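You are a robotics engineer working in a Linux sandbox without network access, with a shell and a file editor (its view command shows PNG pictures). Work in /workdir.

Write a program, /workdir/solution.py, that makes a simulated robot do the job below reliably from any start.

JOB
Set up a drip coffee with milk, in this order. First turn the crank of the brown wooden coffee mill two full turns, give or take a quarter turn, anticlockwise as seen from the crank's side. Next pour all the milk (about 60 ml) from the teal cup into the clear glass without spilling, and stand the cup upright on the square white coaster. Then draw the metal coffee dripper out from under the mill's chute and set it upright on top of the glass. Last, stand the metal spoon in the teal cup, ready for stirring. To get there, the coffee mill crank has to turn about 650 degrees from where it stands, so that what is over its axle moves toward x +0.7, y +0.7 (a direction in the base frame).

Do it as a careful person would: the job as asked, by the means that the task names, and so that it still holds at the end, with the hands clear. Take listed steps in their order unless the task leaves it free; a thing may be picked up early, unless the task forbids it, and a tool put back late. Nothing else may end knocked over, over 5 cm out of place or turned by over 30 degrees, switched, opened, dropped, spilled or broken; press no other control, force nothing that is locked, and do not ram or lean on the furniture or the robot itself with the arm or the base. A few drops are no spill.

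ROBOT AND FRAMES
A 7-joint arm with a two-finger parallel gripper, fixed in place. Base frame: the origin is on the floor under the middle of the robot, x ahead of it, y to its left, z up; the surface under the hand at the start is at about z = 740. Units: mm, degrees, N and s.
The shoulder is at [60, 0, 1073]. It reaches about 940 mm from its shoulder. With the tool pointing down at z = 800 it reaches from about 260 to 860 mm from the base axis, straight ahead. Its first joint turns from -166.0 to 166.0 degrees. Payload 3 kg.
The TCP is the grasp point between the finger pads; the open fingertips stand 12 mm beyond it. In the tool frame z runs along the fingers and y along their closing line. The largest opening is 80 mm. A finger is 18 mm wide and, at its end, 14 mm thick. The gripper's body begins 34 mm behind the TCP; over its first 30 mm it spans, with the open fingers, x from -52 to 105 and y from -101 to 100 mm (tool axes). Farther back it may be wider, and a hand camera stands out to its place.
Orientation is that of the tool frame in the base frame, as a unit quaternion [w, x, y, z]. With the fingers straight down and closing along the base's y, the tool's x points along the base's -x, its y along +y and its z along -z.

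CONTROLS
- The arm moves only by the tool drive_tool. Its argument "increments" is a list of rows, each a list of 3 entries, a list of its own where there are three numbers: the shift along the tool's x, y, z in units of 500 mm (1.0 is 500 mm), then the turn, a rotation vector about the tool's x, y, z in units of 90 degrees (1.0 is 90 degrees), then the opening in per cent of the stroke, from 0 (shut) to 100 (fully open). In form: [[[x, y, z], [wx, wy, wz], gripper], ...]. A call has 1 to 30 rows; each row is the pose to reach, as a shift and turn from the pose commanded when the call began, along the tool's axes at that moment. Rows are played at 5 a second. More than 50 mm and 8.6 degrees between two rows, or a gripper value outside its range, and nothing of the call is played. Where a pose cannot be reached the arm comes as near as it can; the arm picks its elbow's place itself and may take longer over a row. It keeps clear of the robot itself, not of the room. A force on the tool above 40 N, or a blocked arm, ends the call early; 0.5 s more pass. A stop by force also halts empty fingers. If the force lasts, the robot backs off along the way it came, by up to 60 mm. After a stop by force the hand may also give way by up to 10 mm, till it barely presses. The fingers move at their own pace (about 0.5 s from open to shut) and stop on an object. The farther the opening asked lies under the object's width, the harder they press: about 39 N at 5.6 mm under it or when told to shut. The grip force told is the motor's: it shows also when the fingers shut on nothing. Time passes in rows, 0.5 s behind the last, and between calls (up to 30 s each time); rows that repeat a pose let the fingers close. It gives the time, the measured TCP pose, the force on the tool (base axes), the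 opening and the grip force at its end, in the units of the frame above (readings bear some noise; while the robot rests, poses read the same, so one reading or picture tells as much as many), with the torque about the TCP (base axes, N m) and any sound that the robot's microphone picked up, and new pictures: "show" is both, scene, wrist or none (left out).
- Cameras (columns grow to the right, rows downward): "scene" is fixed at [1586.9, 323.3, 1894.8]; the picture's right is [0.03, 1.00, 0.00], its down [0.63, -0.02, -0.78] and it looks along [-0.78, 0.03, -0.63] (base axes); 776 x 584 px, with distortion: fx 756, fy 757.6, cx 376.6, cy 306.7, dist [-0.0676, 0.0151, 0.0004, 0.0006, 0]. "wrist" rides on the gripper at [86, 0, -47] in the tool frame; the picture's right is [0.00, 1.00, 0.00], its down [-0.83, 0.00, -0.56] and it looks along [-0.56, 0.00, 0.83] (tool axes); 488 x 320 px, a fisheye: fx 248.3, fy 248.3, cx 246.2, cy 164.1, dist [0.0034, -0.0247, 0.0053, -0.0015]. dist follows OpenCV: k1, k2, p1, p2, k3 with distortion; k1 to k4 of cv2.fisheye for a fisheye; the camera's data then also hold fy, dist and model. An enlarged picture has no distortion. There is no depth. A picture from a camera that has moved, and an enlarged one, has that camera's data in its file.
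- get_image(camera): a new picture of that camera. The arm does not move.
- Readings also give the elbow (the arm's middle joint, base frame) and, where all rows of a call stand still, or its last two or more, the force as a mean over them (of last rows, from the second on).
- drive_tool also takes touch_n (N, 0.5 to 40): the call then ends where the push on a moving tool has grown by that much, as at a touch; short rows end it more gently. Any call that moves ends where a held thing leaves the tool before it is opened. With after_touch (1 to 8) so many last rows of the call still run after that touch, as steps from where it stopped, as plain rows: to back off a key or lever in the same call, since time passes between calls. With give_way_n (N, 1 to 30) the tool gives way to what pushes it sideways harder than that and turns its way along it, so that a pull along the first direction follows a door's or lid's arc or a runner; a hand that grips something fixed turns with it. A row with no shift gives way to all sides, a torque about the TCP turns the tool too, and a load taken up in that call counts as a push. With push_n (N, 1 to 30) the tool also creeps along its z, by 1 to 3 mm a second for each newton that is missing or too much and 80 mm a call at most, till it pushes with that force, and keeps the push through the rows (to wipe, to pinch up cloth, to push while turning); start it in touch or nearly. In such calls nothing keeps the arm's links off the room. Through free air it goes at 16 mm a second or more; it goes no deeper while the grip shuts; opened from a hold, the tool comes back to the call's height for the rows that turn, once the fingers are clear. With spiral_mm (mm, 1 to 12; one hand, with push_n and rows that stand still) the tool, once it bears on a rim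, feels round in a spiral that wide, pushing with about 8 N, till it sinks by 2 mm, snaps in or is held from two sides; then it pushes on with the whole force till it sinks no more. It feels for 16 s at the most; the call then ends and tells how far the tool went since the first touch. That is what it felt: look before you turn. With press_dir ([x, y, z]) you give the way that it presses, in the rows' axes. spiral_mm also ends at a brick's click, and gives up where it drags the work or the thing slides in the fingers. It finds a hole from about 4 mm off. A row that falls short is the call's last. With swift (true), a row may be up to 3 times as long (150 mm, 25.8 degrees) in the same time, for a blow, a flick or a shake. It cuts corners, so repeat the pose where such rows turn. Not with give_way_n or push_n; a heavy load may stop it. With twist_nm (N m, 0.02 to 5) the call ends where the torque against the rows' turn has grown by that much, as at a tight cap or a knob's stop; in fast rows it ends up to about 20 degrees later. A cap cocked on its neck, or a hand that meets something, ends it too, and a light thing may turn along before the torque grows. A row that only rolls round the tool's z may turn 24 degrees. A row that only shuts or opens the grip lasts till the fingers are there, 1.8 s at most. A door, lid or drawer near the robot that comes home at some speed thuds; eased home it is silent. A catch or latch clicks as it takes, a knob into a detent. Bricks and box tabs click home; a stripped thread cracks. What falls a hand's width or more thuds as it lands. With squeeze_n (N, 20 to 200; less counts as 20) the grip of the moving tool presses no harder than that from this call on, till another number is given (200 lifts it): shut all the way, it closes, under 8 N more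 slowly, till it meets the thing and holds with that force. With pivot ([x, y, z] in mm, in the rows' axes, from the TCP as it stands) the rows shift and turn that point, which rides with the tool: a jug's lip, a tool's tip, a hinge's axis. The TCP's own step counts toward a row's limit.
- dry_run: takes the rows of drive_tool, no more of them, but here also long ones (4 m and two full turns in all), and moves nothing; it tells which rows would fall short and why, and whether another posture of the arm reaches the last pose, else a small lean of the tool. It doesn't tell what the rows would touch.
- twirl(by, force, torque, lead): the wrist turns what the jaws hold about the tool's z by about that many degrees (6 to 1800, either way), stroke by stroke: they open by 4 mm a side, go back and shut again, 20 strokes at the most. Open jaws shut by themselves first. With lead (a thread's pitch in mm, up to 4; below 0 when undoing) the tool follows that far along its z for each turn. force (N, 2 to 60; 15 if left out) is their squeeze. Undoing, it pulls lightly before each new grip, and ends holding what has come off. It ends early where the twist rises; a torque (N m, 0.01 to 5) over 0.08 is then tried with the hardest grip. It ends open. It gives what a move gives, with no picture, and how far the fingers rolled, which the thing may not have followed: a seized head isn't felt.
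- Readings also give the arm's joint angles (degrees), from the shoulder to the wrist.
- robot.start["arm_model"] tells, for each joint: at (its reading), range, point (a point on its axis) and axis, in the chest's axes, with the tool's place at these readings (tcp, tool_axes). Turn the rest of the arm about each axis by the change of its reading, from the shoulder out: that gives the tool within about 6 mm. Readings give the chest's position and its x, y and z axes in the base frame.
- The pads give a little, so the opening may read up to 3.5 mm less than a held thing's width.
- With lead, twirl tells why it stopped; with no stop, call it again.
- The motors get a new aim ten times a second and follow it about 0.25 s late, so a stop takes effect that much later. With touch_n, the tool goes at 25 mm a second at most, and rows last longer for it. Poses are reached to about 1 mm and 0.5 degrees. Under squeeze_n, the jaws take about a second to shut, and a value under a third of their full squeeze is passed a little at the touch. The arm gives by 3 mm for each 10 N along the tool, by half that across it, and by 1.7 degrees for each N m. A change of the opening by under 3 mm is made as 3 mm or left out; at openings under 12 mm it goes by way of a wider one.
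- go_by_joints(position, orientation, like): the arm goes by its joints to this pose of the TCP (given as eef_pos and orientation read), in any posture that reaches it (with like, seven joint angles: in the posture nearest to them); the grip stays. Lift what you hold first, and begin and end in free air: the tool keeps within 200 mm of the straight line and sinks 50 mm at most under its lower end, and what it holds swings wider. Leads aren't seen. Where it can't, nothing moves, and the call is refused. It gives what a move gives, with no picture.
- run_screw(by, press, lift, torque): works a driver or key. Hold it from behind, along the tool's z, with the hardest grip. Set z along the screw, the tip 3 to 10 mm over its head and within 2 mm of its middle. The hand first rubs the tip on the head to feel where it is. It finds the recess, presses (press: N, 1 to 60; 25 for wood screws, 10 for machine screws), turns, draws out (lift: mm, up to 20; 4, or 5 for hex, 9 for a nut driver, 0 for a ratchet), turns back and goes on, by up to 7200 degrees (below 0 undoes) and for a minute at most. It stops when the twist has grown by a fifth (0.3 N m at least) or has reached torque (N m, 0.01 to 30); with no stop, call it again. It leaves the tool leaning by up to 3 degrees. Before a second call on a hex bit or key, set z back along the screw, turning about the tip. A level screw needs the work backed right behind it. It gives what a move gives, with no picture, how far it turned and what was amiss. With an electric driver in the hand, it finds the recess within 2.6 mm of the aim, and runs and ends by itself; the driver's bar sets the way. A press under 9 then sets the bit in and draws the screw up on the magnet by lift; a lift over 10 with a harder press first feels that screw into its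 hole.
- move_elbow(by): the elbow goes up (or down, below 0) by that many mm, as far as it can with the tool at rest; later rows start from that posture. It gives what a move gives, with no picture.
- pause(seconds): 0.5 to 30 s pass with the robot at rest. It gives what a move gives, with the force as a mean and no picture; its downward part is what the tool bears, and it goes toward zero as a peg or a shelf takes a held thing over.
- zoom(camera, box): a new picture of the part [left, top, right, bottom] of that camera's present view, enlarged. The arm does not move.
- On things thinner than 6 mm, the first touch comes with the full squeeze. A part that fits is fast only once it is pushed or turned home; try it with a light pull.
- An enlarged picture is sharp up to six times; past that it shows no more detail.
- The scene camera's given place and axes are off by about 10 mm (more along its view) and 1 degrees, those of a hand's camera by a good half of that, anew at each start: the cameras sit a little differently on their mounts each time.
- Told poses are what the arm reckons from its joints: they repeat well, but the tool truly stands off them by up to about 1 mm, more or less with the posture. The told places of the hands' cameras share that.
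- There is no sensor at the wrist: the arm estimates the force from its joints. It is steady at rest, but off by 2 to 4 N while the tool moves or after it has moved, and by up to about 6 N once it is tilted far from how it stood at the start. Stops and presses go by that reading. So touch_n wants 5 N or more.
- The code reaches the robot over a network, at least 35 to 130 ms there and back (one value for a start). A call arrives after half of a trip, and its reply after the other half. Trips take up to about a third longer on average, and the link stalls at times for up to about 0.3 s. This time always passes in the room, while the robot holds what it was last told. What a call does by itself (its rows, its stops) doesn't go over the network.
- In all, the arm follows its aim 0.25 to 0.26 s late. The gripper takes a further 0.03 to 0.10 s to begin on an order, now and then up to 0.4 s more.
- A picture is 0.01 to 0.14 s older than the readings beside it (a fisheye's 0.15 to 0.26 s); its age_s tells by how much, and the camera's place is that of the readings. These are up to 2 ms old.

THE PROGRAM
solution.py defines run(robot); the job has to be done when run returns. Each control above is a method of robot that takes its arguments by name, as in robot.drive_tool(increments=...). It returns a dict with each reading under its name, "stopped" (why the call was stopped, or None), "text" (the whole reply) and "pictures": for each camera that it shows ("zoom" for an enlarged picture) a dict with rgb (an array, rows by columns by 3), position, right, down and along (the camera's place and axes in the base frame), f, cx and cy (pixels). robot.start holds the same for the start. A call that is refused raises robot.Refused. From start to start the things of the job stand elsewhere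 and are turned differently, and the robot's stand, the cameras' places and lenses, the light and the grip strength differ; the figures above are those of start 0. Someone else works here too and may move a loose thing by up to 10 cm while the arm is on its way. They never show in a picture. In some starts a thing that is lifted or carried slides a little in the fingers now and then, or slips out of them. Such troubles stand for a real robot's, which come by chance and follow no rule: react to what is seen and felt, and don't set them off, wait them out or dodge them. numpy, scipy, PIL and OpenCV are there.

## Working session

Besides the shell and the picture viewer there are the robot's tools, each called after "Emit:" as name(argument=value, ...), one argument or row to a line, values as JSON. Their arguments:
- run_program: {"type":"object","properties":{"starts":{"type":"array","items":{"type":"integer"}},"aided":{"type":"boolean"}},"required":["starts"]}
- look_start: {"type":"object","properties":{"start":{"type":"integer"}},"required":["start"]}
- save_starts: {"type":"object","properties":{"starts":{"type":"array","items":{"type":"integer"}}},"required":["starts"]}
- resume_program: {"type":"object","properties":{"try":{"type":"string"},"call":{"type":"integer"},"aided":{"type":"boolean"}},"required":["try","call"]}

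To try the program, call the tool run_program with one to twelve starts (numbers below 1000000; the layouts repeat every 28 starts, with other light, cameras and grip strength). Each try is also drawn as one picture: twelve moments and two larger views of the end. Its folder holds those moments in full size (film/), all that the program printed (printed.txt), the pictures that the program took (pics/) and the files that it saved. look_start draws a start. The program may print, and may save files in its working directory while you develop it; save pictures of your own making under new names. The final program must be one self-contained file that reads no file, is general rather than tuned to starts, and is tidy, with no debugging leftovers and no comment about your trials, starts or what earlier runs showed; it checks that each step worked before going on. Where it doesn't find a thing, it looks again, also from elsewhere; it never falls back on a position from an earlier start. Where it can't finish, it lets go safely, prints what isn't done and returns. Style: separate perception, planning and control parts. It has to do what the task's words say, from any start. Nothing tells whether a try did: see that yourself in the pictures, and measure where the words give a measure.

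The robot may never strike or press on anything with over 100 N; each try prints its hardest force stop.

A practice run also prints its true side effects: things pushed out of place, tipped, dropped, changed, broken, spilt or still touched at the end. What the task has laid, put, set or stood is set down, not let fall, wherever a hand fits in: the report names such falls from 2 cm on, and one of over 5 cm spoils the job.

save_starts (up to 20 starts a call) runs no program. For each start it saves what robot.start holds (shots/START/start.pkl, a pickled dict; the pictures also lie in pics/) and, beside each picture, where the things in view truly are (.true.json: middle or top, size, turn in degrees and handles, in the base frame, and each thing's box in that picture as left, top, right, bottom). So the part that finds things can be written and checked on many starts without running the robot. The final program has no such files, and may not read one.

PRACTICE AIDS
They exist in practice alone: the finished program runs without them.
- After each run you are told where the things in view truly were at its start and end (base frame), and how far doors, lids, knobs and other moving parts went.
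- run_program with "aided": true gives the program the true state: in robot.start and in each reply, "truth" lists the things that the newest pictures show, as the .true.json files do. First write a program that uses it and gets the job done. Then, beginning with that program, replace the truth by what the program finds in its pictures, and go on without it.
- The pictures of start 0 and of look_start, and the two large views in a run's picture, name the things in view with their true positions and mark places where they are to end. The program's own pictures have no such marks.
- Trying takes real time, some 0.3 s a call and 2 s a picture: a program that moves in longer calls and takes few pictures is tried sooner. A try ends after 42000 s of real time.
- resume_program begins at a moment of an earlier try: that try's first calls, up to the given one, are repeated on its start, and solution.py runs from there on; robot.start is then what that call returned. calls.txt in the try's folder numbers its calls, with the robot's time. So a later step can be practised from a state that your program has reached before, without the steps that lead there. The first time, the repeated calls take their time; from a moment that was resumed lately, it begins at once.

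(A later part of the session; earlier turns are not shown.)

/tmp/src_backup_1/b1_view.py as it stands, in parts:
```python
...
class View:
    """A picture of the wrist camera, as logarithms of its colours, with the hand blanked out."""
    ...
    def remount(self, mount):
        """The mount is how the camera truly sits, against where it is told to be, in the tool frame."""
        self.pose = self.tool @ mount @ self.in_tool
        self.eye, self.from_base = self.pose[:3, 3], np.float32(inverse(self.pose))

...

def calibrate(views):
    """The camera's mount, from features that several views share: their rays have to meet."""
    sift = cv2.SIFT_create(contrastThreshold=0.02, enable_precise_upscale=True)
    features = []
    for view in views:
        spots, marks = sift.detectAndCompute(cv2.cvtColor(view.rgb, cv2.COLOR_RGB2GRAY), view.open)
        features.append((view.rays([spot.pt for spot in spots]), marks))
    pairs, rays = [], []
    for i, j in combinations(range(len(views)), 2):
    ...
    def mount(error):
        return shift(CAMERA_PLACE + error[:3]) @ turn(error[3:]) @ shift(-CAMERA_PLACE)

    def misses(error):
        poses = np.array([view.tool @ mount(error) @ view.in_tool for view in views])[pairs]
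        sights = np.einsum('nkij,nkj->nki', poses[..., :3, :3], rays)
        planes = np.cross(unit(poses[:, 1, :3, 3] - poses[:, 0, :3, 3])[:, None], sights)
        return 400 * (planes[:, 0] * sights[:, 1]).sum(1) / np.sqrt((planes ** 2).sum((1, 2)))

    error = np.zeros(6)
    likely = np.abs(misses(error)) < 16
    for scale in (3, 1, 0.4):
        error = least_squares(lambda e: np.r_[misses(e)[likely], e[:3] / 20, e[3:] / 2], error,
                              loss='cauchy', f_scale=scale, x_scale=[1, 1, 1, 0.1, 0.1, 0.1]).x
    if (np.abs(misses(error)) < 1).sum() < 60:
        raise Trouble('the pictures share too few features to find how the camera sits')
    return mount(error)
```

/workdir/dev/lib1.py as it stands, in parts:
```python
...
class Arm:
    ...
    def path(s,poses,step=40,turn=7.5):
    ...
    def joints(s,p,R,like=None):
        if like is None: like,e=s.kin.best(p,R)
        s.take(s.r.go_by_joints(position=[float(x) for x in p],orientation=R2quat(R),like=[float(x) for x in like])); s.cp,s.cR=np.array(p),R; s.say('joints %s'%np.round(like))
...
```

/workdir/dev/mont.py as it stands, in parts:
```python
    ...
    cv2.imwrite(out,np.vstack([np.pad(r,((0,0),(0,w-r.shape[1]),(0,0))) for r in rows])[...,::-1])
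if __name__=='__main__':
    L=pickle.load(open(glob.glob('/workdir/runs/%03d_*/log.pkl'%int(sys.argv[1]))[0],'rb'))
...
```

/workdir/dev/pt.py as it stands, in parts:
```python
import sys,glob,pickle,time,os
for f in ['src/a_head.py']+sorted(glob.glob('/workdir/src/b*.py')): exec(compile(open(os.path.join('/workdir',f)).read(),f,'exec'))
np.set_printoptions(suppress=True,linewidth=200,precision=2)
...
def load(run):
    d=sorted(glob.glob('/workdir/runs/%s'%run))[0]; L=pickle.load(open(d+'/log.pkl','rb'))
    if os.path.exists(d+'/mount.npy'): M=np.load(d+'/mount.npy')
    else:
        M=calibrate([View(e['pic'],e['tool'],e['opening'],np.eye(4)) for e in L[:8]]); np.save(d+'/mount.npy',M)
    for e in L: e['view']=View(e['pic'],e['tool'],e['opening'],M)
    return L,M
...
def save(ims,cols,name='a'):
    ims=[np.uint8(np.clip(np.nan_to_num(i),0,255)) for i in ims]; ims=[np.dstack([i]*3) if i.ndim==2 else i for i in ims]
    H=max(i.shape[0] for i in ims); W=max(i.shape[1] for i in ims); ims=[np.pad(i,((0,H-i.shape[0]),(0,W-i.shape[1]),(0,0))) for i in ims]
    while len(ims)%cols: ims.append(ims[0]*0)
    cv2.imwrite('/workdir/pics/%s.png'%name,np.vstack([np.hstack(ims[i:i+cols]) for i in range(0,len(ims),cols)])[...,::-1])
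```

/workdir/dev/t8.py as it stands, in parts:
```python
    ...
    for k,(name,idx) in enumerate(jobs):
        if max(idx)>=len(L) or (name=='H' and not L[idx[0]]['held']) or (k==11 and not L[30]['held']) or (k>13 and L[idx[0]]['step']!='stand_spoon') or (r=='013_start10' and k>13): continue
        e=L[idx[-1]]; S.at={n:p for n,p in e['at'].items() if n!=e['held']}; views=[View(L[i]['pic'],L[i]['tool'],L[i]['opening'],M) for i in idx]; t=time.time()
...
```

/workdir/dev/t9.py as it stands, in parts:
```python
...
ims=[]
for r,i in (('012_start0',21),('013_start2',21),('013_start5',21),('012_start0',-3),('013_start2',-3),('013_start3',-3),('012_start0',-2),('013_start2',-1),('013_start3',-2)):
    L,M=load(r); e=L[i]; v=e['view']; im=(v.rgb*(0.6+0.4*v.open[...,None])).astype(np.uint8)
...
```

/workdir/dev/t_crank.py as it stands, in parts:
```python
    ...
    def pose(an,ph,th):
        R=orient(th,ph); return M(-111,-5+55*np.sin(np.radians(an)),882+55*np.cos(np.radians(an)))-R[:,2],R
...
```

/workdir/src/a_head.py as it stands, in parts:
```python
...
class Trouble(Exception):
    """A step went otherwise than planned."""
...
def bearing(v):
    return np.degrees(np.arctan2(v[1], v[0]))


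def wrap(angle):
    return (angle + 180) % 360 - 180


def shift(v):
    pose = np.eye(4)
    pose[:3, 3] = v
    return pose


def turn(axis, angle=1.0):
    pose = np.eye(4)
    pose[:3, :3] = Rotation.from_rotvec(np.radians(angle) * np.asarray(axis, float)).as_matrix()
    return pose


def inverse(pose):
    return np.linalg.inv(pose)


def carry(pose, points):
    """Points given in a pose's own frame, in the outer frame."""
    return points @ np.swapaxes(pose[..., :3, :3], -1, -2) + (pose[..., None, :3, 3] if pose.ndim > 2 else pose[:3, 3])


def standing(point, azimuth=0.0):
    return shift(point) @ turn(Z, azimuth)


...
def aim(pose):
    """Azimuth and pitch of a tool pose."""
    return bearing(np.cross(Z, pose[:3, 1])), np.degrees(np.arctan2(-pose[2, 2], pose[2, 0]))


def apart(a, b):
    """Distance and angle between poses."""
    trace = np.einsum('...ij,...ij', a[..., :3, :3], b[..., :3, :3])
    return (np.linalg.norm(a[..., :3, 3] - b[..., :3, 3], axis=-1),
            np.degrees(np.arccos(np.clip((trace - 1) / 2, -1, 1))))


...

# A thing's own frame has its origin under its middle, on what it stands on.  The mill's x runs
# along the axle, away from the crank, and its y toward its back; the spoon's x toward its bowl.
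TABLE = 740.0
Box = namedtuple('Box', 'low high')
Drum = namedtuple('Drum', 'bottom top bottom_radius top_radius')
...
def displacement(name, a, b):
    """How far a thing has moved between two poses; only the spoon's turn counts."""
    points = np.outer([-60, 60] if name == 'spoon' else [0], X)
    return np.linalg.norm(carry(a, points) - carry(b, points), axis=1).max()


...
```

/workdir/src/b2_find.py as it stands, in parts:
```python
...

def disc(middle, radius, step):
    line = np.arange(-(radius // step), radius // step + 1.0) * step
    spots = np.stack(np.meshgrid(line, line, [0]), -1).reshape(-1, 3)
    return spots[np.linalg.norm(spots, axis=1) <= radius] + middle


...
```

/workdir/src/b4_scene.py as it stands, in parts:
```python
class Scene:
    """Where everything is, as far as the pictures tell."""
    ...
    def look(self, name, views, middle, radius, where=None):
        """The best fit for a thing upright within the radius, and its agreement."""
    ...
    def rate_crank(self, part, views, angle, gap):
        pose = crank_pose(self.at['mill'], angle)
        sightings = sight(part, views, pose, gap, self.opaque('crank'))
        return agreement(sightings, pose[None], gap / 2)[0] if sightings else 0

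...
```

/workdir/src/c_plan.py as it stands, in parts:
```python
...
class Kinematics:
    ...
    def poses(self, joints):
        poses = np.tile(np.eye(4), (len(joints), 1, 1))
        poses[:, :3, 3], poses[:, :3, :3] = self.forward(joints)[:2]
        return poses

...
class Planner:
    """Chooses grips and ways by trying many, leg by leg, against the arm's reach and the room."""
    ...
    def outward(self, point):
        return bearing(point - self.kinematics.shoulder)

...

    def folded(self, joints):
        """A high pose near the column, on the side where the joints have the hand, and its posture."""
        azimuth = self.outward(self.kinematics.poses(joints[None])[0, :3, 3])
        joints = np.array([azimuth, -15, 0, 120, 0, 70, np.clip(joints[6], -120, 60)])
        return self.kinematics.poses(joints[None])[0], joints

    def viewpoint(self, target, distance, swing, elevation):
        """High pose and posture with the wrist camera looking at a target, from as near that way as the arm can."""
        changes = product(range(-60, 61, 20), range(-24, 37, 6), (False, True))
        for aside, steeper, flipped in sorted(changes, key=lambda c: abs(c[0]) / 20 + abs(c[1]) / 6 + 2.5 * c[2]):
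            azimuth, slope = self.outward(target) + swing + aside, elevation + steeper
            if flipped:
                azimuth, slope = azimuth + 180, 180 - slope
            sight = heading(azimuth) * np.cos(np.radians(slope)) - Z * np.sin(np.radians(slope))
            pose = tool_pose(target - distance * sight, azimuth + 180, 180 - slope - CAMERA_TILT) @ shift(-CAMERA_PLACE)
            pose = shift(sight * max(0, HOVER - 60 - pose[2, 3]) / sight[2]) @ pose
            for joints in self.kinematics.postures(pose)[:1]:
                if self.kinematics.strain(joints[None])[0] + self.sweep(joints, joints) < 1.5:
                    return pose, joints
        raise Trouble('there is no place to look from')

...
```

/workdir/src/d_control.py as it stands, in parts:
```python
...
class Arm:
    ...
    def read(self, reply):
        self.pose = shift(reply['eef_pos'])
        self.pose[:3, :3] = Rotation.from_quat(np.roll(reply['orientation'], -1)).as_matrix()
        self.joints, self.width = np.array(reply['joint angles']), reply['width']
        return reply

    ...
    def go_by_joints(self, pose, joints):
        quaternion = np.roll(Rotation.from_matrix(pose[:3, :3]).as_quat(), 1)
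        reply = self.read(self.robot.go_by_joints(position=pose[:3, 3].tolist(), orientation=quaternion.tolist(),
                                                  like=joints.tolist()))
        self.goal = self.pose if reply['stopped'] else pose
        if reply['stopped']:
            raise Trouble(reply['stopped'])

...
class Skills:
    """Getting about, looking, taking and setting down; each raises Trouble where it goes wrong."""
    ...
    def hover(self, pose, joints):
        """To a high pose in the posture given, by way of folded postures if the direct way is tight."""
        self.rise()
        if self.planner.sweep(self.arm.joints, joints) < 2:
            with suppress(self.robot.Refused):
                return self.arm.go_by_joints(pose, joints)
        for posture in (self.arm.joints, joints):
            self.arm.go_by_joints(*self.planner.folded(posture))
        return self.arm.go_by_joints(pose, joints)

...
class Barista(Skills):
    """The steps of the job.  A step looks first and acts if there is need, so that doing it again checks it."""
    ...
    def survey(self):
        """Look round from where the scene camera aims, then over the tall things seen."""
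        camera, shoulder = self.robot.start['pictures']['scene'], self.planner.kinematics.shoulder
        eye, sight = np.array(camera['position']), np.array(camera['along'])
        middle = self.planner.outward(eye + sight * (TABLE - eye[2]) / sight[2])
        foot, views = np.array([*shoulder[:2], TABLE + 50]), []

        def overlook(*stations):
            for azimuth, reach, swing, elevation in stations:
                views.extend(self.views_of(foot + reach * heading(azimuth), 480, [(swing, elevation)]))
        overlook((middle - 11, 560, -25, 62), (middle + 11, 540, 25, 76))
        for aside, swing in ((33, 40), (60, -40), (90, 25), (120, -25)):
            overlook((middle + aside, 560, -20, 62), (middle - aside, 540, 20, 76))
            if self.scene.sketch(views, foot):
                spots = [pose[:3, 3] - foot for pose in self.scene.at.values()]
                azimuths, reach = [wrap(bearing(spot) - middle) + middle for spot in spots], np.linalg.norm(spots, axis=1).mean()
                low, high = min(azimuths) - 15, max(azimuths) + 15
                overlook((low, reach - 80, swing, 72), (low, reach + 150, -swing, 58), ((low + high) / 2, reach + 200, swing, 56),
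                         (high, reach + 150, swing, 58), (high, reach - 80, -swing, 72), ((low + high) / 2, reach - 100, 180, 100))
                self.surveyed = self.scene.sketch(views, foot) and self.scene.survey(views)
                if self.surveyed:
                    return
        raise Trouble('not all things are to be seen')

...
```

```bash
cd /workdir; python - <<'E'
p='/workdir/src/b2_find.py'; s=open(p).read()
a=s.index('def disc('); tail=s[a:]; s=s[:a].rstrip()+'\n'
open(p,'w').write(s)
p='/workdir/src/a_head.py'; s=open(p).read()
s=s.replace("# A thing's own frame has its origin",tail.rstrip()+"\n\n\n# A thing's own frame has its origin")
open(p,'w').write(s)
E
export OMP_NUM_THREADS=1 OPENBLAS_NUM_THREADS=1; (python dev/plantest.py cds $(seq 0 13) > /tmp/p1.txt 2>&1 &  python dev/plantest.py cds $(seq 14 27) > /tmp/p2.txt 2>&1; wait); cat /tmp/p1.txt /tmp/p2.txt
```

```text
0 cup 5.2(2s) coast 2.4(0s) aside 2.2(0s) draw 10.6(4s) drip 4.0(1s) spoon 30.4(1s) park 37.8(3s) spoon2 2.2(1s)
1 cup 9.4(2s) coast 2.5(0s) aside 2.0(0s) draw 18.8(9s) drip 5.3(2s) spoon 7.1(2s)
2 cup 5.1(2s) coast 2.5(0s) aside 2.3(0s) draw 10.9(2s) drip 3.0(2s) spoon 1.7(1s)
3 cup 4.6(2s) coast 2.9(0s) aside 2.2(0s) draw 12.3(4s) drip 3.3(2s) spoon 1.8(2s)
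4 cup 10.8(3s) coast 4.4(0s) aside 3.1(1s) draw 31.3(8s) drip 9.0(1s) spoon 7.6(1s)
5 cup 5.4(2s) coast 2.5(0s) aside 2.3(0s) draw 14.5(5s) drip 5.4(2s)  spoon FAIL  park 9.0(4s) spoon2 3.1(1s)
6 cup 4.9(2s) coast 2.5(0s) aside 2.5(0s) draw 10.0(3s) drip 3.5(2s) spoon 5.5(1s)
7 cup 11.3(2s) coast 3.3(0s) aside 2.6(0s) draw 14.2(12s) drip 5.5(2s) spoon 5.3(1s)
8 cup 4.9(2s) coast 2.5(0s) aside 2.4(0s) draw 12.4(3s) drip 3.1(2s) spoon 2.1(1s)
9 cup 5.0(2s) coast 2.8(0s) aside 2.6(0s) draw 10.5(3s) drip 3.2(2s) spoon 1.5(1s)
10 cup 8.6(2s) coast 2.5(0s) aside 2.0(0s) draw 14.2(4s) drip 4.7(2s) spoon 15.2(1s) park 9.9(7s) spoon2 4.7(1s)
11 cup 4.6(2s) coast 2.8(0s) aside 3.0(0s) draw 10.9(3s) drip 3.1(2s) spoon 1.5(1s)
12 cup 6.9(2s) coast 2.6(0s) aside 2.5(0s) draw 13.0(5s) drip 4.6(2s) spoon 30.7(1s) park 9.8(6s) spoon2 3.6(1s)
13 cup 5.3(2s) coast 2.5(0s) aside 2.2(0s) draw 12.1(3s) drip 3.1(2s) spoon 1.7(1s)
14 cup 4.9(3s) coast 2.7(0s) aside 2.1(0s) draw 12.7(9s) drip 3.3(1s) spoon 1.7(1s)
15 cup 5.2(2s) coast 2.7(0s) aside 3.2(0s) draw 14.0(2s) drip 5.6(2s)  spoon FAIL  park 12.0(3s) spoon2 4.7(1s)
16 cup 5.8(2s) coast 2.5(0s) aside 2.7(0s) draw 11.8(3s) drip 3.3(2s)  spoon FAIL  park 8.5(3s) spoon2 3.4(1s)
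17 cup 4.8(3s) coast 2.8(0s) aside 2.6(1s) draw 9.1(4s) drip 3.2(3s) spoon 3.4(1s)
18 cup 5.5(3s) coast 2.5(0s) aside 2.0(1s) draw 12.9(7s) drip 3.6(3s) spoon 25.4(1s) park 7.6(7s) spoon2 3.3(2s)
19 cup 6.4(3s) coast 2.5(0s) aside 2.0(1s) draw 14.2(19s) drip 3.6(2s) spoon 8.3(1s)
20 cup 6.0(2s) coast 3.7(0s) aside 2.2(1s) draw 13.8(4s) drip 3.2(2s) spoon 2.4(2s)
21 cup 4.9(2s) coast 2.7(0s) aside 3.3(0s) draw 11.5(4s) drip 3.1(2s) spoon 1.7(1s)
22 cup 4.9(2s) coast 2.7(0s) aside 2.2(0s) draw 12.6(7s) drip 4.2(2s)  spoon FAIL  park 23.9(3s) spoon2 6.0(1s)
23 cup 5.8(2s) coast 2.8(0s) aside 1.9(0s) draw 10.9(3s) drip 3.2(2s) spoon 1.8(1s)
24 cup 7.5(2s) coast 11.1(0s) aside 2.7(0s) draw 12.9(3s) drip 3.2(1s) spoon 3.5(1s)
25 cup 4.7(2s) coast 2.4(0s) aside 2.3(0s) draw 11.0(3s) drip 3.6(2s) spoon 4.9(1s)
26 cup 4.9(2s) coast 2.5(0s) aside 3.3(0s) draw 10.4(2s) drip 3.8(1s)  spoon FAIL  park 18.6(3s) spoon2 11.4(1s)
27 cup 5.6(1s) coast 2.6(0s) aside 1.9(0s) draw 14.7(3s) drip 5.3(1s)  spoon FAIL  park 12.4(3s) spoon2 4.0(1s)
```

```bash
cd /workdir; cat > dev/logger.py <<'E'


# ---- development logging (never steers) ----
import pickle, time, builtins
_F = open('dev.txt', 'w'); _T0 = time.time()
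def note(*a):
    s = ' '.join(map(str, a)); builtins.print(s, file=_F, flush=True)
    if s.startswith('NOTE'): builtins.print(s[:220])
def print(*a): note('PRINT', *a); builtins.print(*[str(x)[:260] for x in a])
NAMES = {'cup': 'tooth mug', 'glass': 'glass', 'coaster': 'blank coaster', 'dripper': 'coffee dripper', 'spoon': 'spoon'}
LOG, TRUTH, FRESH, CALLS, LAST = [], {}, [], [0], [0]
def true_pose(T, name):
    if name == 'mill':
        c = T['coffee mill crank']; yaw = bearing(-np.array(c['axis']))
        if 'coffee mill' in T and abs(wrap(T['coffee mill']['yaw'] - yaw)) < 2: yaw = T['coffee mill']['yaw']
        m = standing(c['pivot'], yaw) @ shift([70, 5, -142]); m[2, 3] = TABLE; return m
    t = T[NAMES[name]]; c = t['centre']; return standing([c[0], c[1], t['foot_top_z'][0]], t['yaw'])
class Spy:
    def __init__(s, robot): s.r = robot; s.start = robot.start; s.Refused = robot.Refused; s.take(robot.start)
    def take(s, reply):
        if 'truth' in reply and reply.get('pictures'):
            FRESH[:] = [t['name'] for t in reply['truth']]
            for t in reply['truth']:
                old = TRUTH.get(t['name'])
                if old and t['name'] in NAMES.values() and 'centre' in t and np.linalg.norm(np.subtract(t['centre'], old['centre'])) > 6:
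                    key = [k for k, v in NAMES.items() if v == t['name']][0]
                    if key in B.scene.seen or key in ('glass', 'coaster'): note('NOTE truly moved', key, np.round(old['centre']), np.round(t['centre']), 'call', CALLS[0], 'tcp', B.arm.pose[:3, 3].round())
                TRUTH[t['name']] = t
        if 'heard' in reply.get('text', '') or 'sound' in reply: note('  sound', reply.get('sound'), CALLS[0])
    def __getattr__(s, name):
        def call(**k):
            CALLS[0] += 1
            try: reply = getattr(s.r, name)(**k)
            except s.Refused as e: note('  refused', name, e); raise
            s.take(reply)
            if reply.get('stopped'): note('  STOP', CALLS[0], reply['stopped'][:70], np.round(reply['eef_pos']), np.round(reply['wrist_force']))
            return reply
        return call
_picture = Skills.picture
def picture(self, *a):
    v = _picture(self, *a)
    LOG.append(dict(png=cv2.imencode('.png', v.rgb)[1], lens=v.lens, focal=v.focal, centre=v.centre, in_tool=v.in_tool, tool=v.tool, truth=dict(TRUTH), fresh=list(FRESH), held=self.held, grip=self.grip, opening=self.arm.width, step=STEP[0], at=dict(self.scene.at), mount=self.scene.mount, call=CALLS[0]))
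    if self.held and NAMES[self.held] in FRESH:
        t = TRUTH[NAMES[self.held]]; off = np.array(t['centre']) - carry(v.tool @ inverse(self.grip), Z * {'cup': 50, 'dripper': 30, 'spoon': 5}[self.held])
        note(('NOTE' if np.linalg.norm(off) > 8 or (self.held != 'spoon' and t.get('tilt', 0) > 6 and abs(aim(v.tool)[1] - aim(self.grip)[1]) < 5) else '  '), 'in hand', self.held, off.round(1), 'tilt', t.get('tilt'), 'w', self.arm.width, 'pic', len(LOG) - 1)
    return v
Skills.picture = picture
_search = search
def search(*a, **k):
    r = _search(*a, **k); LAST[0] = r[1]; return r
def err(scene, name):
    if not TRUTH or NAMES.get(name, 'coffee mill crank') not in TRUTH: return None
    G, P = true_pose(TRUTH, name), scene.at[name]
    if name == 'spoon' and apart(G, P)[1] > 90: G = G @ turn(Z, 180)
    return (P - G)[:3, 3].round(1), round(float(wrap(bearing(P[:3, 0]) - bearing(G[:3, 0]))), 1) if name in ('spoon', 'mill') else 0
_find = Scene.find
def find(self, name, views, radius):
    before = self.at[name]; ok = _find(self, name, views, radius); e = err(self, name)
    bad = not ok or (e is not None and (np.linalg.norm(e[0]) > 5 or abs(e[1]) > 4))
    note('NOTE' if bad else '  ', 'find', name, len(views), ok, 'score %.2f' % LAST[0], 'shift %.1f' % displacement(name, before, self.at[name]), 'err', *(e or ()), 'pic', len(LOG) - 1, 'call', CALLS[0])
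    return ok
Scene.find = find
_fc = Scene.find_crank
def find_crank(self, views, about):
    a = _fc(self, views, about); t = TRUTH.get('coffee mill crank', {}).get('now')
    note('NOTE' if a is None or (t is not None and abs(wrap(a - t)) > 6) else '  ', 'crank', len(views), a, 'true', t, 'score %.2f' % (self.rate_crank('knob', views, a, 1.5) if a is not None else 0), 'mill %.2f' % LAST[0], *(err(self, 'mill') or ()), 'pic', len(LOG) - 1)
    return a
Scene.find_crank = find_crank
for _n in ('sketch', 'survey', 'shows_milk', 'shows_spoon_in_cup'):
    def _w(self, *a, _f=getattr(Scene, _n), _n=_n):
        t = time.time(); r = _f(self, *a)
        note('  ', _n, r, '%.0fs' % (time.time() - t), *([(n, *(err(self, n) or ())) for n in self.at if n != 'crank'] if _n in ('sketch', 'survey') else []))
        if _n == 'survey': pickle.dump(self.room.points.astype(np.float16), open('points.pkl', 'wb')); np.savez_compressed('room.npz', corner=self.room.corner, footings=self.room.footings, height=(self.room.gaps == 0).sum(2), bare=self.room.bare)
        return r
    setattr(Scene, _n, _w)
_first = Planner.first
def first(routes, purpose):
    r = _first(routes, purpose)
    if purpose != 'rise' or r.cost > 8: note('NOTE' if r.cost > 35 else '  ', 'plan', purpose, 'cost %.1f' % r.cost, 'aim', np.round(aim(r.pose)), 'call', CALLS[0])
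    return r
Planner.first = staticmethod(first)
STEP = ['']
for _n in ('survey', 'grind', 'empty_cup', 'cap_glass', 'stand_spoon', 'recover'):
    def _w(self, *a, _f=getattr(Barista, _n), _n=_n, **k):
        STEP[0] = _n; note('==', _n, 'call', CALLS[0], 'pic', len(LOG), '%.0fs' % (time.time() - _T0)); return _f(self, *a, **k)
    setattr(Barista, _n, _w)
_init = Barista.__init__
def __init__(self, robot):
    global B; B = self; _init(self, robot)
Barista.__init__ = __init__
_run = run
def run(robot):
    np.set_printoptions(suppress=True, linewidth=200, legacy='1.25')
    try: _run(Spy(robot))
    finally: pickle.dump(LOG, open('log2.pkl', 'wb'))
E
cat > dev/mk.sh <<'E'
cd /workdir; cat src/a_head.py src/b1_view.py src/b2_find.py src/b3_room.py src/b4_scene.py > /tmp/sol.py; printf '\n\n' >> /tmp/sol.py; cat src/c_plan.py >> /tmp/sol.py; printf '\n' >> /tmp/sol.py; cat src/d_control.py >> /tmp/sol.py
python - "$@" <<'P'
import re,sys,ast
s=open('/tmp/sol.py').read()
s=re.sub(r'\n+(\n(?:def |class |# =====[^\n]*\n# [A-Z]))',r'\n\n\1',s)
s=re.sub(r'\n{4,}','\n\n\n',s)
if 'dev' in sys.argv: s+=open('/workdir/dev/logger.py').read()
ast.parse(s); open('/workdir/solution.py','w').write(s); print(s.count('\n'),'lines')
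P
E
sh dev/mk.sh dev; python -m pyflakes solution.py 2>/dev/null | head; python -c "import numpy; print(numpy.__version__)"
```

```text
1680 lines
2.3.5
```

Emit:
run_program(
  starts=[9],
  aided=true,
)

```text
start 9: the program ran to its end; ended at 118 s after 84 calls; force stops 0; side effects: none; picture: runs/014_start9/film.png
truly, at the start (base frame, mm): coffee mill crank middle [204.0, 630.0, 897.0], turned to 70.0 degrees (shut 0.0, open 360.0); tooth mug middle [487.0, 346.0, 790.0], turned -171.0 degrees; glass middle [528.0, 492.0, 788.0], turned -154.0 degrees; blank coaster middle [651.0, 434.0, 742.0], turned -145.0 degrees; coffee dripper middle [233.0, 530.0, 782.0], turned -45.0 degrees; spoon middle [375.0, 248.0, 745.0], turned -45.0 degrees; coffee mill hopper middle [244.0, 541.0, 930.0], turned to 0.0 degrees (shut 0.0, open 5.0); knitting machine crank middle [-48.0, 688.0, 918.0], turned to 0.0 degrees (shut 0.0, open 360.0); knitting machine needle four middle [61.0, 730.0, 915.0], slid to -0.0 (shut 0.0, open 24.0); knitting machine needle three middle [43.0, 731.0, 915.0], slid to -0.0 (shut 0.0, open 24.0); knitting machine needle five middle [78.0, 734.0, 915.0], slid to -0.0 (shut 0.0, open 24.0); knitting machine needle two middle [27.0, 738.0, 915.0], slid to -0.0 (shut 0.0, open 24.0); knitting machine needle six middle [93.0, 742.0, 915.0], slid to -0.0 (shut 0.0, open 24.0); knitting machine needle one middle [12.0, 748.0, 915.0], slid to -0.0 (shut 0.0, open 24.0); knitting machine needle seven middle [106.0, 755.0, 915.0], slid to -0.0 (shut 0.0, open 24.0); knitting machine needle twenty-two middle [2.0, 762.0, 915.0], slid to -0.0 (shut 0.0, open 24.0)
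truly, at the end (base frame, mm): coffee mill crank middle [204.0, 630.0, 897.0], turned to 70.0 degrees (shut 0.0, open 360.0); tooth mug middle [487.0, 346.0, 790.0], turned -171.0 degrees; glass middle [528.0, 492.0, 788.0], turned -154.0 degrees; blank coaster middle [651.0, 434.0, 742.0], turned -145.0 degrees; coffee dripper middle [233.0, 530.0, 782.0], turned -45.0 degrees; spoon middle [375.0, 248.0, 745.0], turned -45.0 degrees; coffee mill hopper middle [244.0, 541.0, 930.0], turned to 0.0 degrees (shut 0.0, open 5.0); knitting machine crank middle [-48.0, 688.0, 918.0], turned to 0.0 degrees (shut 0.0, open 360.0); coffee mill middle [246.0, 543.0, 822.0], turned -45.0 degrees; knitting machine needle ring middle [56.0, 792.0, 897.0], turned to 0.0 degrees (shut 0.0, open 360.0); sugar pot lid middle [274.0, 673.0, 807.0], turned to -0.0 degrees (shut 0.0, open 100.0)
truly, parts that move: coffee mill crank turns from 0 (shut) to 360 (open) degrees: 70 at the start, 70 to 70 on the way, 70 at the end; coffee mill hopper turns from 0 (shut) to 5 (open) degrees: 0 at the start, 0 to 0 on the way, 0 at the end; knitting machine crank turns from 0 (shut) to 360 (open) degrees: 0 at the start, 0 to 0 on the way, 0 at the end; knitting machine needle four slides from 0 (shut) to 24 (open) mm: -0 at the start, -0 to -0 on the way, -0 at the end; knitting machine needle three slides from 0 (shut) to 24 (open) mm: -0 at the start, -0 to -0 on the way, -0 at the end; knitting machine needle five slides from 0 (shut) to 24 (open) mm: -0 at the start, -0 to -0 on the way, -0 at the end; knitting machine needle two slides from 0 (shut) to 24 (open) mm: -0 at the start, -0 to -0 on the way, -0 at the end; knitting machine needle six slides from 0 (shut) to 24 (open) mm: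 -0 at the start, -0 to -0 on the way, -0 at the end
While trying to find the things: it found no way there; nothing moved
While trying to find the things: it found no way there; nothing moved
While trying to find the things: it found no way there; nothing moved
While trying to find the things: it found no way there; nothing moved
While trying to find the things: it found no way there; nothing moved
While trying to find the things: it found no way there; nothing moved
Not done: find the things
Not done: turn the crank
Not done: pour the milk
Not done: stand the cup on the coaster
Not done: set the dripper on the glass
Not done: stand the spoon in the cup
```

```bash
cd /workdir; head -20 runs/014_start9/dev.txt | cut -c1-300; head -24 runs/014_start9/calls.txt | cut -c1-260
```

```text
== survey call 0 pic 0 0s
   sketch False 8s ('mill', array([346.1,  44. ,   0. ]), 45.0)
  refused go_by_joints it found no way there; nothing moved
  refused go_by_joints it found no way there; nothing moved
PRINT While trying to find the things: it found no way there; nothing moved
== recover call 15 pic 4 52s
== survey call 16 pic 4 54s
   sketch False 8s ('mill', array([420.9,  34. ,   0. ]), 45.0)
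  refused go_by_joints it found no way there; nothing moved
  refused go_by_joints it found no way there; nothing moved
PRINT While trying to find the things: it found no way there; nothing moved
== recover call 31 pic 8 108s
== survey call 32 pic 8 110s
  refused go_by_joints it found no way there; nothing moved
  refused go_by_joints it found no way there; nothing moved
PRINT While trying to find the things: it found no way there; nothing moved
== recover call 41 pic 10 130s
== survey call 42 pic 10 132s
   sketch False 8s ('mill', array([338.9,  43. ,   0. ]), 45.0)
  refused go_by_joints it found no way there; nothing moved
1 2.1 s go_by_joints
2 3.2 s pause
3 3.3 s get_image
4 5.4 s go_by_joints
5 6.5 s pause
6 6.6 s get_image
7 8.7 s go_by_joints
8 9.8 s pause
9 9.9 s get_image
10 12.5 s go_by_joints
11 13.6 s pause
12 13.8 s get_image
13 23.5 s go_by_joints
14 24.8 s pause
15 26.3 s go_by_joints
16 27.4 s pause
17 27.6 s get_image
18 29.5 s go_by_joints
19 30.6 s pause
20 30.7 s get_image
21 32.7 s go_by_joints
22 33.8 s pause
23 33.9 s get_image
24 36.4 s go_by_joints
```

```bash
cd /workdir; cat > dev/p2.py <<'E'
import sys,glob,pickle,time,os
for f in ['src/a_head.py']+sorted(glob.glob('/workdir/src/b*.py'))+['src/c_plan.py']: exec(compile(open(os.path.join('/workdir',f)).read(),f,'exec'))
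np.set_printoptions(suppress=True,linewidth=200,precision=2)
_s=open('/workdir/dev/logger.py').read(); exec(_s[_s.index('NAMES ='):_s.index('LOG, TRUTH')]); exec(_s[_s.index('def true_pose'):_s.index('class Spy')])
def mkview(e,mount=None):
    P=e['tool']@e['in_tool']; pic=dict(rgb=cv2.imdecode(e['png'],1),f=e['focal'][0],fy=e['focal'][1],cx=e['centre'][0],cy=e['centre'][1],position=P[:3,3],right=P[:3,0],down=P[:3,1],along=P[:3,2])
    if e['lens'] is not None: pic.update(model='fisheye',dist=e['lens'])
    return View(pic,e['tool'],e['opening'],e['mount'] if mount is None else mount)
def load(run):
    d=sorted(glob.glob('/workdir/runs/%s'%run))[-1]; return pickle.load(open(d+'/log2.pkl','rb'))
def save(ims,cols,name='a'):
    ims=[np.uint8(np.clip(np.nan_to_num(i),0,255)) for i in ims]; ims=[np.dstack([i]*3) if i.ndim==2 else i for i in ims]
    H=max(i.shape[0] for i in ims); W=max(i.shape[1] for i in ims); ims=[np.pad(i,((0,H-i.shape[0]),(0,W-i.shape[1]),(0,0))) for i in ims]
    while len(ims)%cols: ims.append(ims[0]*0)
    cv2.imwrite('/workdir/pics/%s.png'%name,np.vstack([np.hstack(ims[i:i+cols]) for i in range(0,len(ims),cols)])[...,::-1])
if __name__=='__main__' and sys.argv[0].endswith('p2.py'):
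    L=load(sys.argv[1]); ims=[]
    for i in map(int,sys.argv[3:]):
        im=cv2.imdecode(L[i]['png'],1)
        if im.shape[0]>320: im=cv2.resize(im,(320,320),interpolation=cv2.INTER_AREA)
        cv2.putText(im,'%d %s'%(i,L[i]['step']),(5,15),0,0.5,(255,0,255),1); ims.append(im)
    save(ims,int(sys.argv[2])); print(len(L))
E
python dev/p2.py 014_start9 2 0 1 2 3
cat > dev/t16.py <<'E'
exec(open('/workdir/dev/p2.py').read())
L=load('014_start9'); V=[mkview(e,np.eye(4)) for e in L[:4]]; M=calibrate(V); print(M)
for v in V: v.remount(M)
S=Scene(V[0]); G=true_pose(L[3]['truth'],'mill'); print(G[:3,3])
for n,c,r in (('hopper',np.array([60,0,790.]),1000),('hopper',G[:3,3],40),('cup',np.array([60,0,790.]),1000),('glass',np.array([60,0,790.]),1000)):
    P,s=S.look(n,V,c,r); print(n,P[:3,3],s)
E
python dev/t16.py
```

```text
20
[[ 1.   -0.01 -0.01 -4.3 ]
 [ 0.01  1.    0.01 -8.19]
 [ 0.01 -0.01  1.   26.04]
 [ 0.    0.    0.    1.  ]]
[244.03 541.04 740.  ]
hopper [590.25 584.75 740.  ] 0.30032021948631776
hopper [248.53 528.54 740.  ] 0.21348142623901367
cup [459.5 342.  740. ] 0.2961295805479351
glass [208.5   61.25 740.  ] 0.13585823774337769
```

View /workdir/pics/a.png

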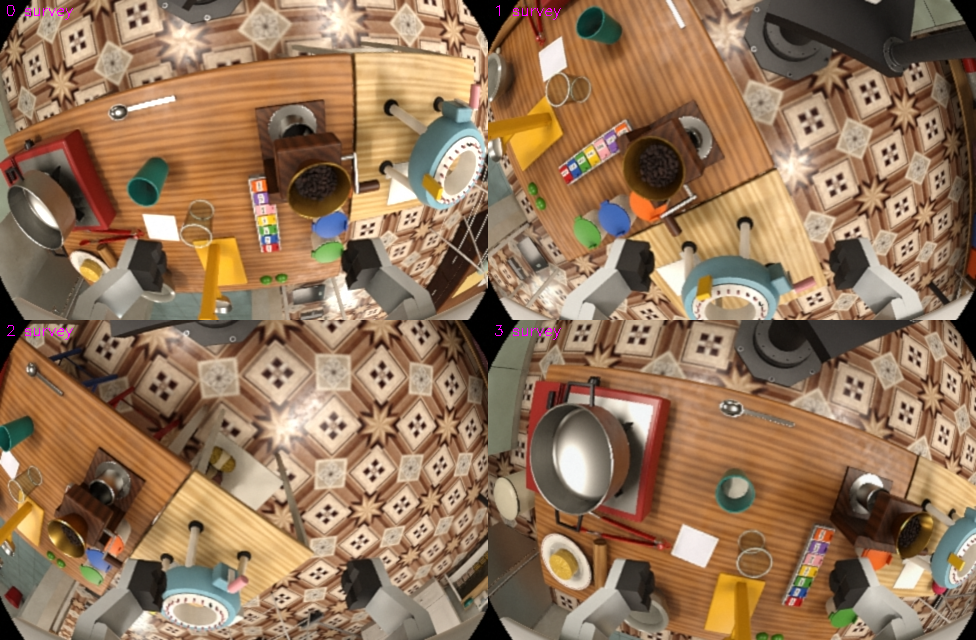

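```bash
cd /workdir; cat > dev/t16.py <<'E'
exec(open('/workdir/dev/p2.py').read())
src=open('/workdir/src/b1_view.py').read(); src=src[src.index('def calibrate'):].replace("    return mount(error)","    return mount(error),error,np.abs(misses(error)),pairs,misses")
exec(src)
L=load('014_start9')
print([ (i,e['tool'][:3,3].round(),np.round(aim(e['tool']))) for i,e in enumerate(L[:12])])
for idx in ([0,1,2,3],[4,5,6,7],[10,11,12,13],list(range(8)),list(range(14))):
    V=[mkview(L[i],np.eye(4)) for i in idx]; M,e,m,pairs,misses=calibrate(V); print(idx,e,len(m),(m<1).sum(),(m<0.5).sum(),(np.abs(misses(np.zeros(6)))<16).sum())
    if len(idx)==4: print('    ',{tuple(map(int,p)):(int(((pairs==p).all(1)).sum()),int(((pairs==p).all(1)&(m<1)).sum())) for p in np.unique(pairs,axis=0)})
V=[mkview(L[i],M) for i in range(4)]; S=Scene(V[0])
for n in ('hopper','cup','glass'):
    P,s=S.look(n,V,np.array([60,0,790.]),1000); print(n,P[:3,3],s)
E
python dev/t16.py
```

```text
[(0, array([ 217.,  404., 1158.]), array([-145.,   84.])), (1, array([ 145.,  487., 1182.]), array([-72.,  70.])), (2, array([ -94.,  398., 1158.]), array([-95.,  84.])), (3, array([ 455.,  293., 1182.]), array([-121.,   70.])), (4, array([ 253.,  368., 1158.]), array([-125.,   84.])), (5, array([ 161.,  495., 1182.]), array([-52.,  70.])), (6, array([ -44.,  402., 1158.]), array([-75.,  84.])), (7, array([ 472.,  286., 1182.]), array([-101.,   70.])), (8, array([ 195.,  450., 1158.]), array([-164.,   84.])), (9, array([ 127.,  484., 1183.]), array([-92.,  70.])), (10, array([ 217.,  403., 1158.]), array([-144.,   84.])), (11, array([ 145.,  486., 1182.]), array([-72.,  70.]))]
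[0, 1, 2, 3] [-4.   -7.61 26.59 -0.33 -0.37  0.57] 2207 790 700 1118
     {(0, 1): (386, 161), (0, 2): (305, 82), (0, 3): (247, 94), (1, 2): (486, 305), (1, 3): (340, 104), (2, 3): (443, 44)}
[4, 5, 6, 7] [-2.44 -6.83 20.55 -0.18 -0.29  0.22] 2051 789 682 1106
     {(0, 1): (336, 162), (0, 2): (311, 108), (0, 3): (241, 86), (1, 2): (486, 283), (1, 3): (312, 94), (2, 3): (365, 56)}
[10, 11, 12, 13] [-3.6  -7.48 24.64 -0.33 -0.33  0.45] 2259 855 749 1193
     {(0, 1): (427, 210), (0, 2): (315, 85), (0, 3): (269, 104), (1, 2): (477, 294), (1, 3): (340, 113), (2, 3): (431, 49)}
[0, 1, 2, 3, 4, 5, 6, 7] [ 0.49 -2.99  0.17 -0.14 -0.15 -0.51] 12317 5906 5046 7673
[0, 1, 2, 3, 4, 5, 6, 7, 8, 9, 10, 11, 12, 13] [ 0.68 -3.75 -1.97 -0.16 -0.12 -0.57] 40645 20159 16980 25402
hopper [240.25 540.   740.  ] 0.4575052846428807
cup [485.25 345.   740.  ] 0.5325337893342319
glass [525.75 490.75 740.  ] 0.35497187091839205
```

```bash
cd /workdir; python - <<'E'
p='/workdir/src/b1_view.py'; s=open(p).read()
a=s.index("    error = np.zeros(6)\n")
s=s[:a]+'''    # The features of one view share the arm's own small errors, so they count as a few measurements only.
    error, spread = np.zeros(6), np.repeat([7, 0.6], 3)
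    likely = np.abs(misses(error)) < 16
    doubt = 0.3 * np.sqrt(likely.sum() / (10 * len(views))) / spread

    def residuals(error, scale):
        miss = misses(error)[likely] / scale
        return np.r_[scale * np.sign(miss) * np.sqrt(np.log1p(miss ** 2)), error * doubt]
    for scale in (3, 1, 0.4):
        error = least_squares(residuals, error, x_scale=spread, args=(scale,)).x
    if (np.abs(misses(error)) < 1).sum() < 60:
        raise Trouble('the pictures share too few features to find how the camera sits')
    return mount(error)
'''
open(p,'w').write(s)
E
cat > dev/t16.py <<'E'
exec(open('/workdir/dev/p2.py').read())
src=open('/workdir/src/b1_view.py').read(); src=src[src.index('def calibrate'):].replace("    return mount(error)","    return error").replace('0.3 * np.sqrt','W * np.sqrt')
exec(src)
L=load('014_start9'); sets=[('014',[mkview(e,np.eye(4)) for e in L[:14]],None)]
for r in ('011_start6','012_start0','012_start1','013_start2','013_start7','013_start10'):
    L=pickle.load(open('/workdir/runs/%s/log.pkl'%r,'rb')); sets.append((r,[View(e['pic'],e['tool'],e['opening'],np.eye(4)) for e in L[:11]+L[15:19]],None))
for r,V,_ in sets:
    W=0.05; ref=calibrate(V); print(r,'ref',ref)
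    for W in (0.05,0.3,0.6): print('   W',W,'4:',calibrate(V[:4])-ref,'8:',calibrate(V[:8])-ref)
E
python dev/t16.py
```

```text
014 ref [ 0.68 -3.75 -1.96 -0.16 -0.12 -0.57]
   W 0.05 4: [-4.43 -3.52 26.97 -0.16 -0.23  1.08] 8: [-0.19  0.76  2.14  0.03 -0.03  0.06]
   W 0.3 4: [-1.42  0.9   8.36  0.03 -0.07  0.37] 8: [-0.27  0.87  2.31  0.03 -0.03  0.08]
   W 0.6 4: [-1.    2.21  4.72  0.08 -0.04  0.28] 8: [-0.44  1.46  2.4   0.05 -0.02  0.13]
011_start6 ref [ 2.12  0.7  -1.91 -0.47  0.05 -0.1 ]
   W 0.05 4: [ 0.37 -0.2  -0.26  0.01  0.03 -0.06] 8: [-0.57 -0.26  0.46 -0.04 -0.    0.04]
   W 0.3 4: [ 0.12 -0.03  0.02  0.02  0.03 -0.05] 8: [-0.61 -0.25  0.52 -0.04 -0.    0.04]
   W 0.6 4: [-0.26  0.09  0.56  0.03  0.03 -0.05] 8: [-0.73 -0.23  0.66 -0.03 -0.    0.03]
012_start0 ref [-1.45  0.89 19.48 -0.33 -0.25 -0.24]
   W 0.05 4: [-0.66  0.69 -1.24  0.04  0.09  0.02] 8: [-0.51  0.55 -0.24  0.01  0.02  0.03]
   W 0.3 4: [ 0.2   0.61 -3.38  0.03  0.09  0.03] 8: [-0.55  0.56 -0.94  0.01  0.03  0.04]
   W 0.6 4: [ 2.    0.51 -7.68  0.01  0.11  0.06] 8: [-0.57  0.56 -3.2   0.02  0.07  0.05]
012_start1 ref [-0.66  1.32 -1.38 -0.36 -0.28 -0.4 ]
   W 0.05 4: [-0.45  1.   -0.52  0.08  0.03 -0.07] 8: [-0.29  0.25 -0.87  0.    0.01  0.01]
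   W 0.3 4: [-0.57  1.1  -0.44  0.08  0.04 -0.03] 8: [-0.3   0.26 -0.82  0.    0.01  0.01]
   W 0.6 4: [-0.79  1.34 -0.29  0.08  0.07  0.04] 8: [-0.32  0.28 -0.68  0.01  0.02  0.02]
013_start2 ref [ 2.88  3.42  4.35  0.18 -0.02 -0.36]
   W 0.05 4: [-0.08  0.87 -2.73  0.07  0.05 -0.11] 8: [-0.46  0.19 -0.21  0.    0.02  0.02]
   W 0.3 4: [-0.32  0.75 -2.88  0.06  0.06 -0.09] 8: [-0.53  0.16 -0.36 -0.    0.02  0.02]
   W 0.6 4: [-0.89  0.41 -3.28  0.03  0.09 -0.04] 8: [-0.51 -1.37 -0.76 -0.09  0.02  0.04]
013_start7 ref [-6.28 -6.78  4.99 -0.49 -0.09 -0.65]
   W 0.05 4: [-0.29  1.65 -2.13  0.1   0.12  0.08] 8: [-0.86  0.56 -0.08  0.01  0.02  0.04]
   W 0.3 4: [ 0.32  2.44 -2.42  0.15  0.1   0.12] 8: [-0.72  0.65 -0.28  0.01  0.02  0.05]
   W 0.6 4: [ 2.13  2.86 -3.58  0.17  0.05  0.16] 8: [-0.36  0.83 -0.81  0.02  0.02  0.07]
013_start10 ref [ 5.3   0.78 -2.32 -0.15  0.19 -0.03]
   W 0.05 4: [-0.69  1.02 -2.33  0.05  0.15 -0.03] 8: [-0.44  0.37 -0.08  0.03  0.01 -0.07]
   W 0.3 4: [-0.95  1.02 -1.87  0.05  0.15 -0.03] 8: [-0.49  0.37  0.01  0.03  0.01 -0.07]
   W 0.6 4: [-1.41  1.   -0.91  0.04  0.15 -0.02] 8: [-0.66  0.37  0.28  0.03  0.01 -0.07]
```

```bash
cd /workdir; python - <<'E'
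def edit(p,*pairs):
    s=open(p).read()
    for a,b in pairs:
        assert s.count(a)==1,(s.count(a),a)
        s=s.replace(a,b)
    open(p,'w').write(s)
s=open('/workdir/src/c_plan.py').read(); a=s.index('    def folded('); b=s.index('    def viewpoint(')
edit('/workdir/src/c_plan.py',(s[a:b],'''    def detour(self, start, end):
        """Poses and postures between two postures, folded up high and round the column."""
        azimuths = [self.outward(pose[:3, 3]) for pose in self.kinematics.poses(np.array([start, end]))]
        folded = [[azimuth, -15, 0, 120, 0, 70, np.clip(joints[6], -120, 60)] for azimuth, joints in zip(azimuths, (start, end))]
        postures = np.linspace(*folded, int(abs(azimuths[1] - azimuths[0]) / 60) + 2)
        return zip(self.kinematics.poses(postures), postures)

'''))
edit('/workdir/src/d_control.py',('''        for posture in (self.arm.joints, joints):
            self.arm.go_by_joints(*self.planner.folded(posture))
''','''        for between, posture in self.planner.detour(self.arm.joints, joints):
            self.arm.go_by_joints(between, posture)
'''),('''        overlook((middle - 11, 560, -25, 62), (middle + 11, 540, 25, 76))
''','''        overlook((middle - 11, 560, -35, 60), (middle, 450, 180, 104), (middle + 11, 540, 35, 86))
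'''),('''(middle + aside, 560, -20, 62), (middle - aside, 540, 20, 76)''','''(middle + aside, 560, 20, 62), (middle - aside, 540, -20, 74)'''),
(''', ((low + high) / 2, reach - 100, 180, 100))''',''', ((low + high) / 2, reach - 100, 0, 92))'''))
E
cat > dev/ed.py <<'E'
def edit(p,*pairs):
    p='/workdir/'+p; s=open(p).read()
    for a,b in pairs:
        assert s.count(a)==1,(s.count(a),a)
        s=s.replace(a,b)
    open(p,'w').write(s)
def between(p,a,b):
    s=open('/workdir/'+p).read(); i=s.index(a); return s[i:s.index(b,i)] if b else s[i:]
E
sh dev/mk.sh dev
```

```text
1685 lines
```

Emit:
run_program(
  starts=[9],
  aided=true,
)

```text
start 9: the program ran to its end; ended at 542 s after 321 calls; force stops 0; side effects: none; picture: runs/015_start9/film.png
truly, at the start (base frame, mm): coffee mill crank middle [204.0, 630.0, 897.0], turned to 70.0 degrees (shut 0.0, open 360.0); tooth mug middle [487.0, 346.0, 790.0], turned -171.0 degrees; glass middle [528.0, 492.0, 788.0], turned -154.0 degrees; blank coaster middle [651.0, 434.0, 742.0], turned -145.0 degrees; coffee dripper middle [233.0, 530.0, 782.0], turned -45.0 degrees; spoon middle [375.0, 248.0, 745.0], turned -45.0 degrees; coffee mill hopper middle [244.0, 541.0, 930.0], turned to 0.0 degrees (shut 0.0, open 5.0); knitting machine crank middle [-48.0, 688.0, 918.0], turned to 0.0 degrees (shut 0.0, open 360.0); knitting machine needle four middle [61.0, 730.0, 915.0], slid to -0.0 (shut 0.0, open 24.0); knitting machine needle three middle [43.0, 731.0, 915.0], slid to -0.0 (shut 0.0, open 24.0); knitting machine needle five middle [78.0, 734.0, 915.0], slid to -0.0 (shut 0.0, open 24.0); knitting machine needle two middle [27.0, 738.0, 915.0], slid to -0.0 (shut 0.0, open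 24.0); knitting machine needle six middle [93.0, 742.0, 915.0], slid to -0.0 (shut 0.0, open 24.0); knitting machine needle one middle [12.0, 748.0, 915.0], slid to -0.0 (shut 0.0, open 24.0); knitting machine needle seven middle [106.0, 755.0, 915.0], slid to -0.0 (shut 0.0, open 24.0); knitting machine needle twenty-two middle [2.0, 762.0, 915.0], slid to -0.0 (shut 0.0, open 24.0)
truly, at the end (base frame, mm): coffee mill crank middle [192.0, 621.0, 919.0], turned to 749.9 degrees (shut 0.0, open 360.0); tooth mug middle [654.0, 432.0, 794.0], turned -134.0 degrees; glass middle [528.0, 492.0, 788.0], turned -154.0 degrees; blank coaster middle [651.0, 434.0, 742.0], turned -145.0 degrees; coffee dripper middle [529.0, 490.0, 865.0], turned -84.0 degrees; spoon middle [460.0, 275.0, 745.0], turned -66.0 degrees; lime press lever middle [691.0, 663.0, 1127.0], turned to -0.0 degrees (shut 0.0, open 63.0); lime press ram middle [679.0, 651.0, 974.0], slid to -0.0 (shut 0.0, open 49.0); coffee mill hopper middle [243.0, 544.0, 930.0], turned to 0.0 degrees (shut 0.0, open 5.0); lime press middle [671.0, 644.0, 883.0], turned 135.0 degrees
truly, parts that move: coffee mill crank turns from 0 (shut) to 360 (open) degrees: 70 at the start, 69.5 to 749.9 on the way, 749.9 at the end; coffee mill hopper turns from 0 (shut) to 5 (open) degrees: 0 at the start, 0 to 0 on the way, 0 at the end; knitting machine crank turns from 0 (shut) to 360 (open) degrees: 0 at the start, 0 to 0 on the way, 0 at the end; knitting machine needle four slides from 0 (shut) to 24 (open) mm: -0 at the start, -0 to -0 on the way, -0 at the end; knitting machine needle three slides from 0 (shut) to 24 (open) mm: -0 at the start, -0 to -0 on the way, -0 at the end; knitting machine needle five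 slides from 0 (shut) to 24 (open) mm: -0 at the start, -0 to -0 on the way, -0 at the end; knitting machine needle two slides from 0 (shut) to 24 (open) mm: -0 at the start, -0 to -0 on the way, -0 at the end; knitting machine needle six slides from 0 (shut) to 24 (open) mm: -0 at the start, -0 to -0 on the way, -0 at the end
NOTE crank 3 350.5 true 749.9 score 0.22 mill 0.29 [-0.3 -1.2  0. ] -96.0 pic 17
While trying to turn the crank: no clear way to take the knob
NOTE truly moved spoon [375. 248. 745.] [460. 275. 745.] call 305 tcp [319. 302. 785.]
While trying to stand the spoon in the cup: the spoon has been moved
The drip coffee is set up
```

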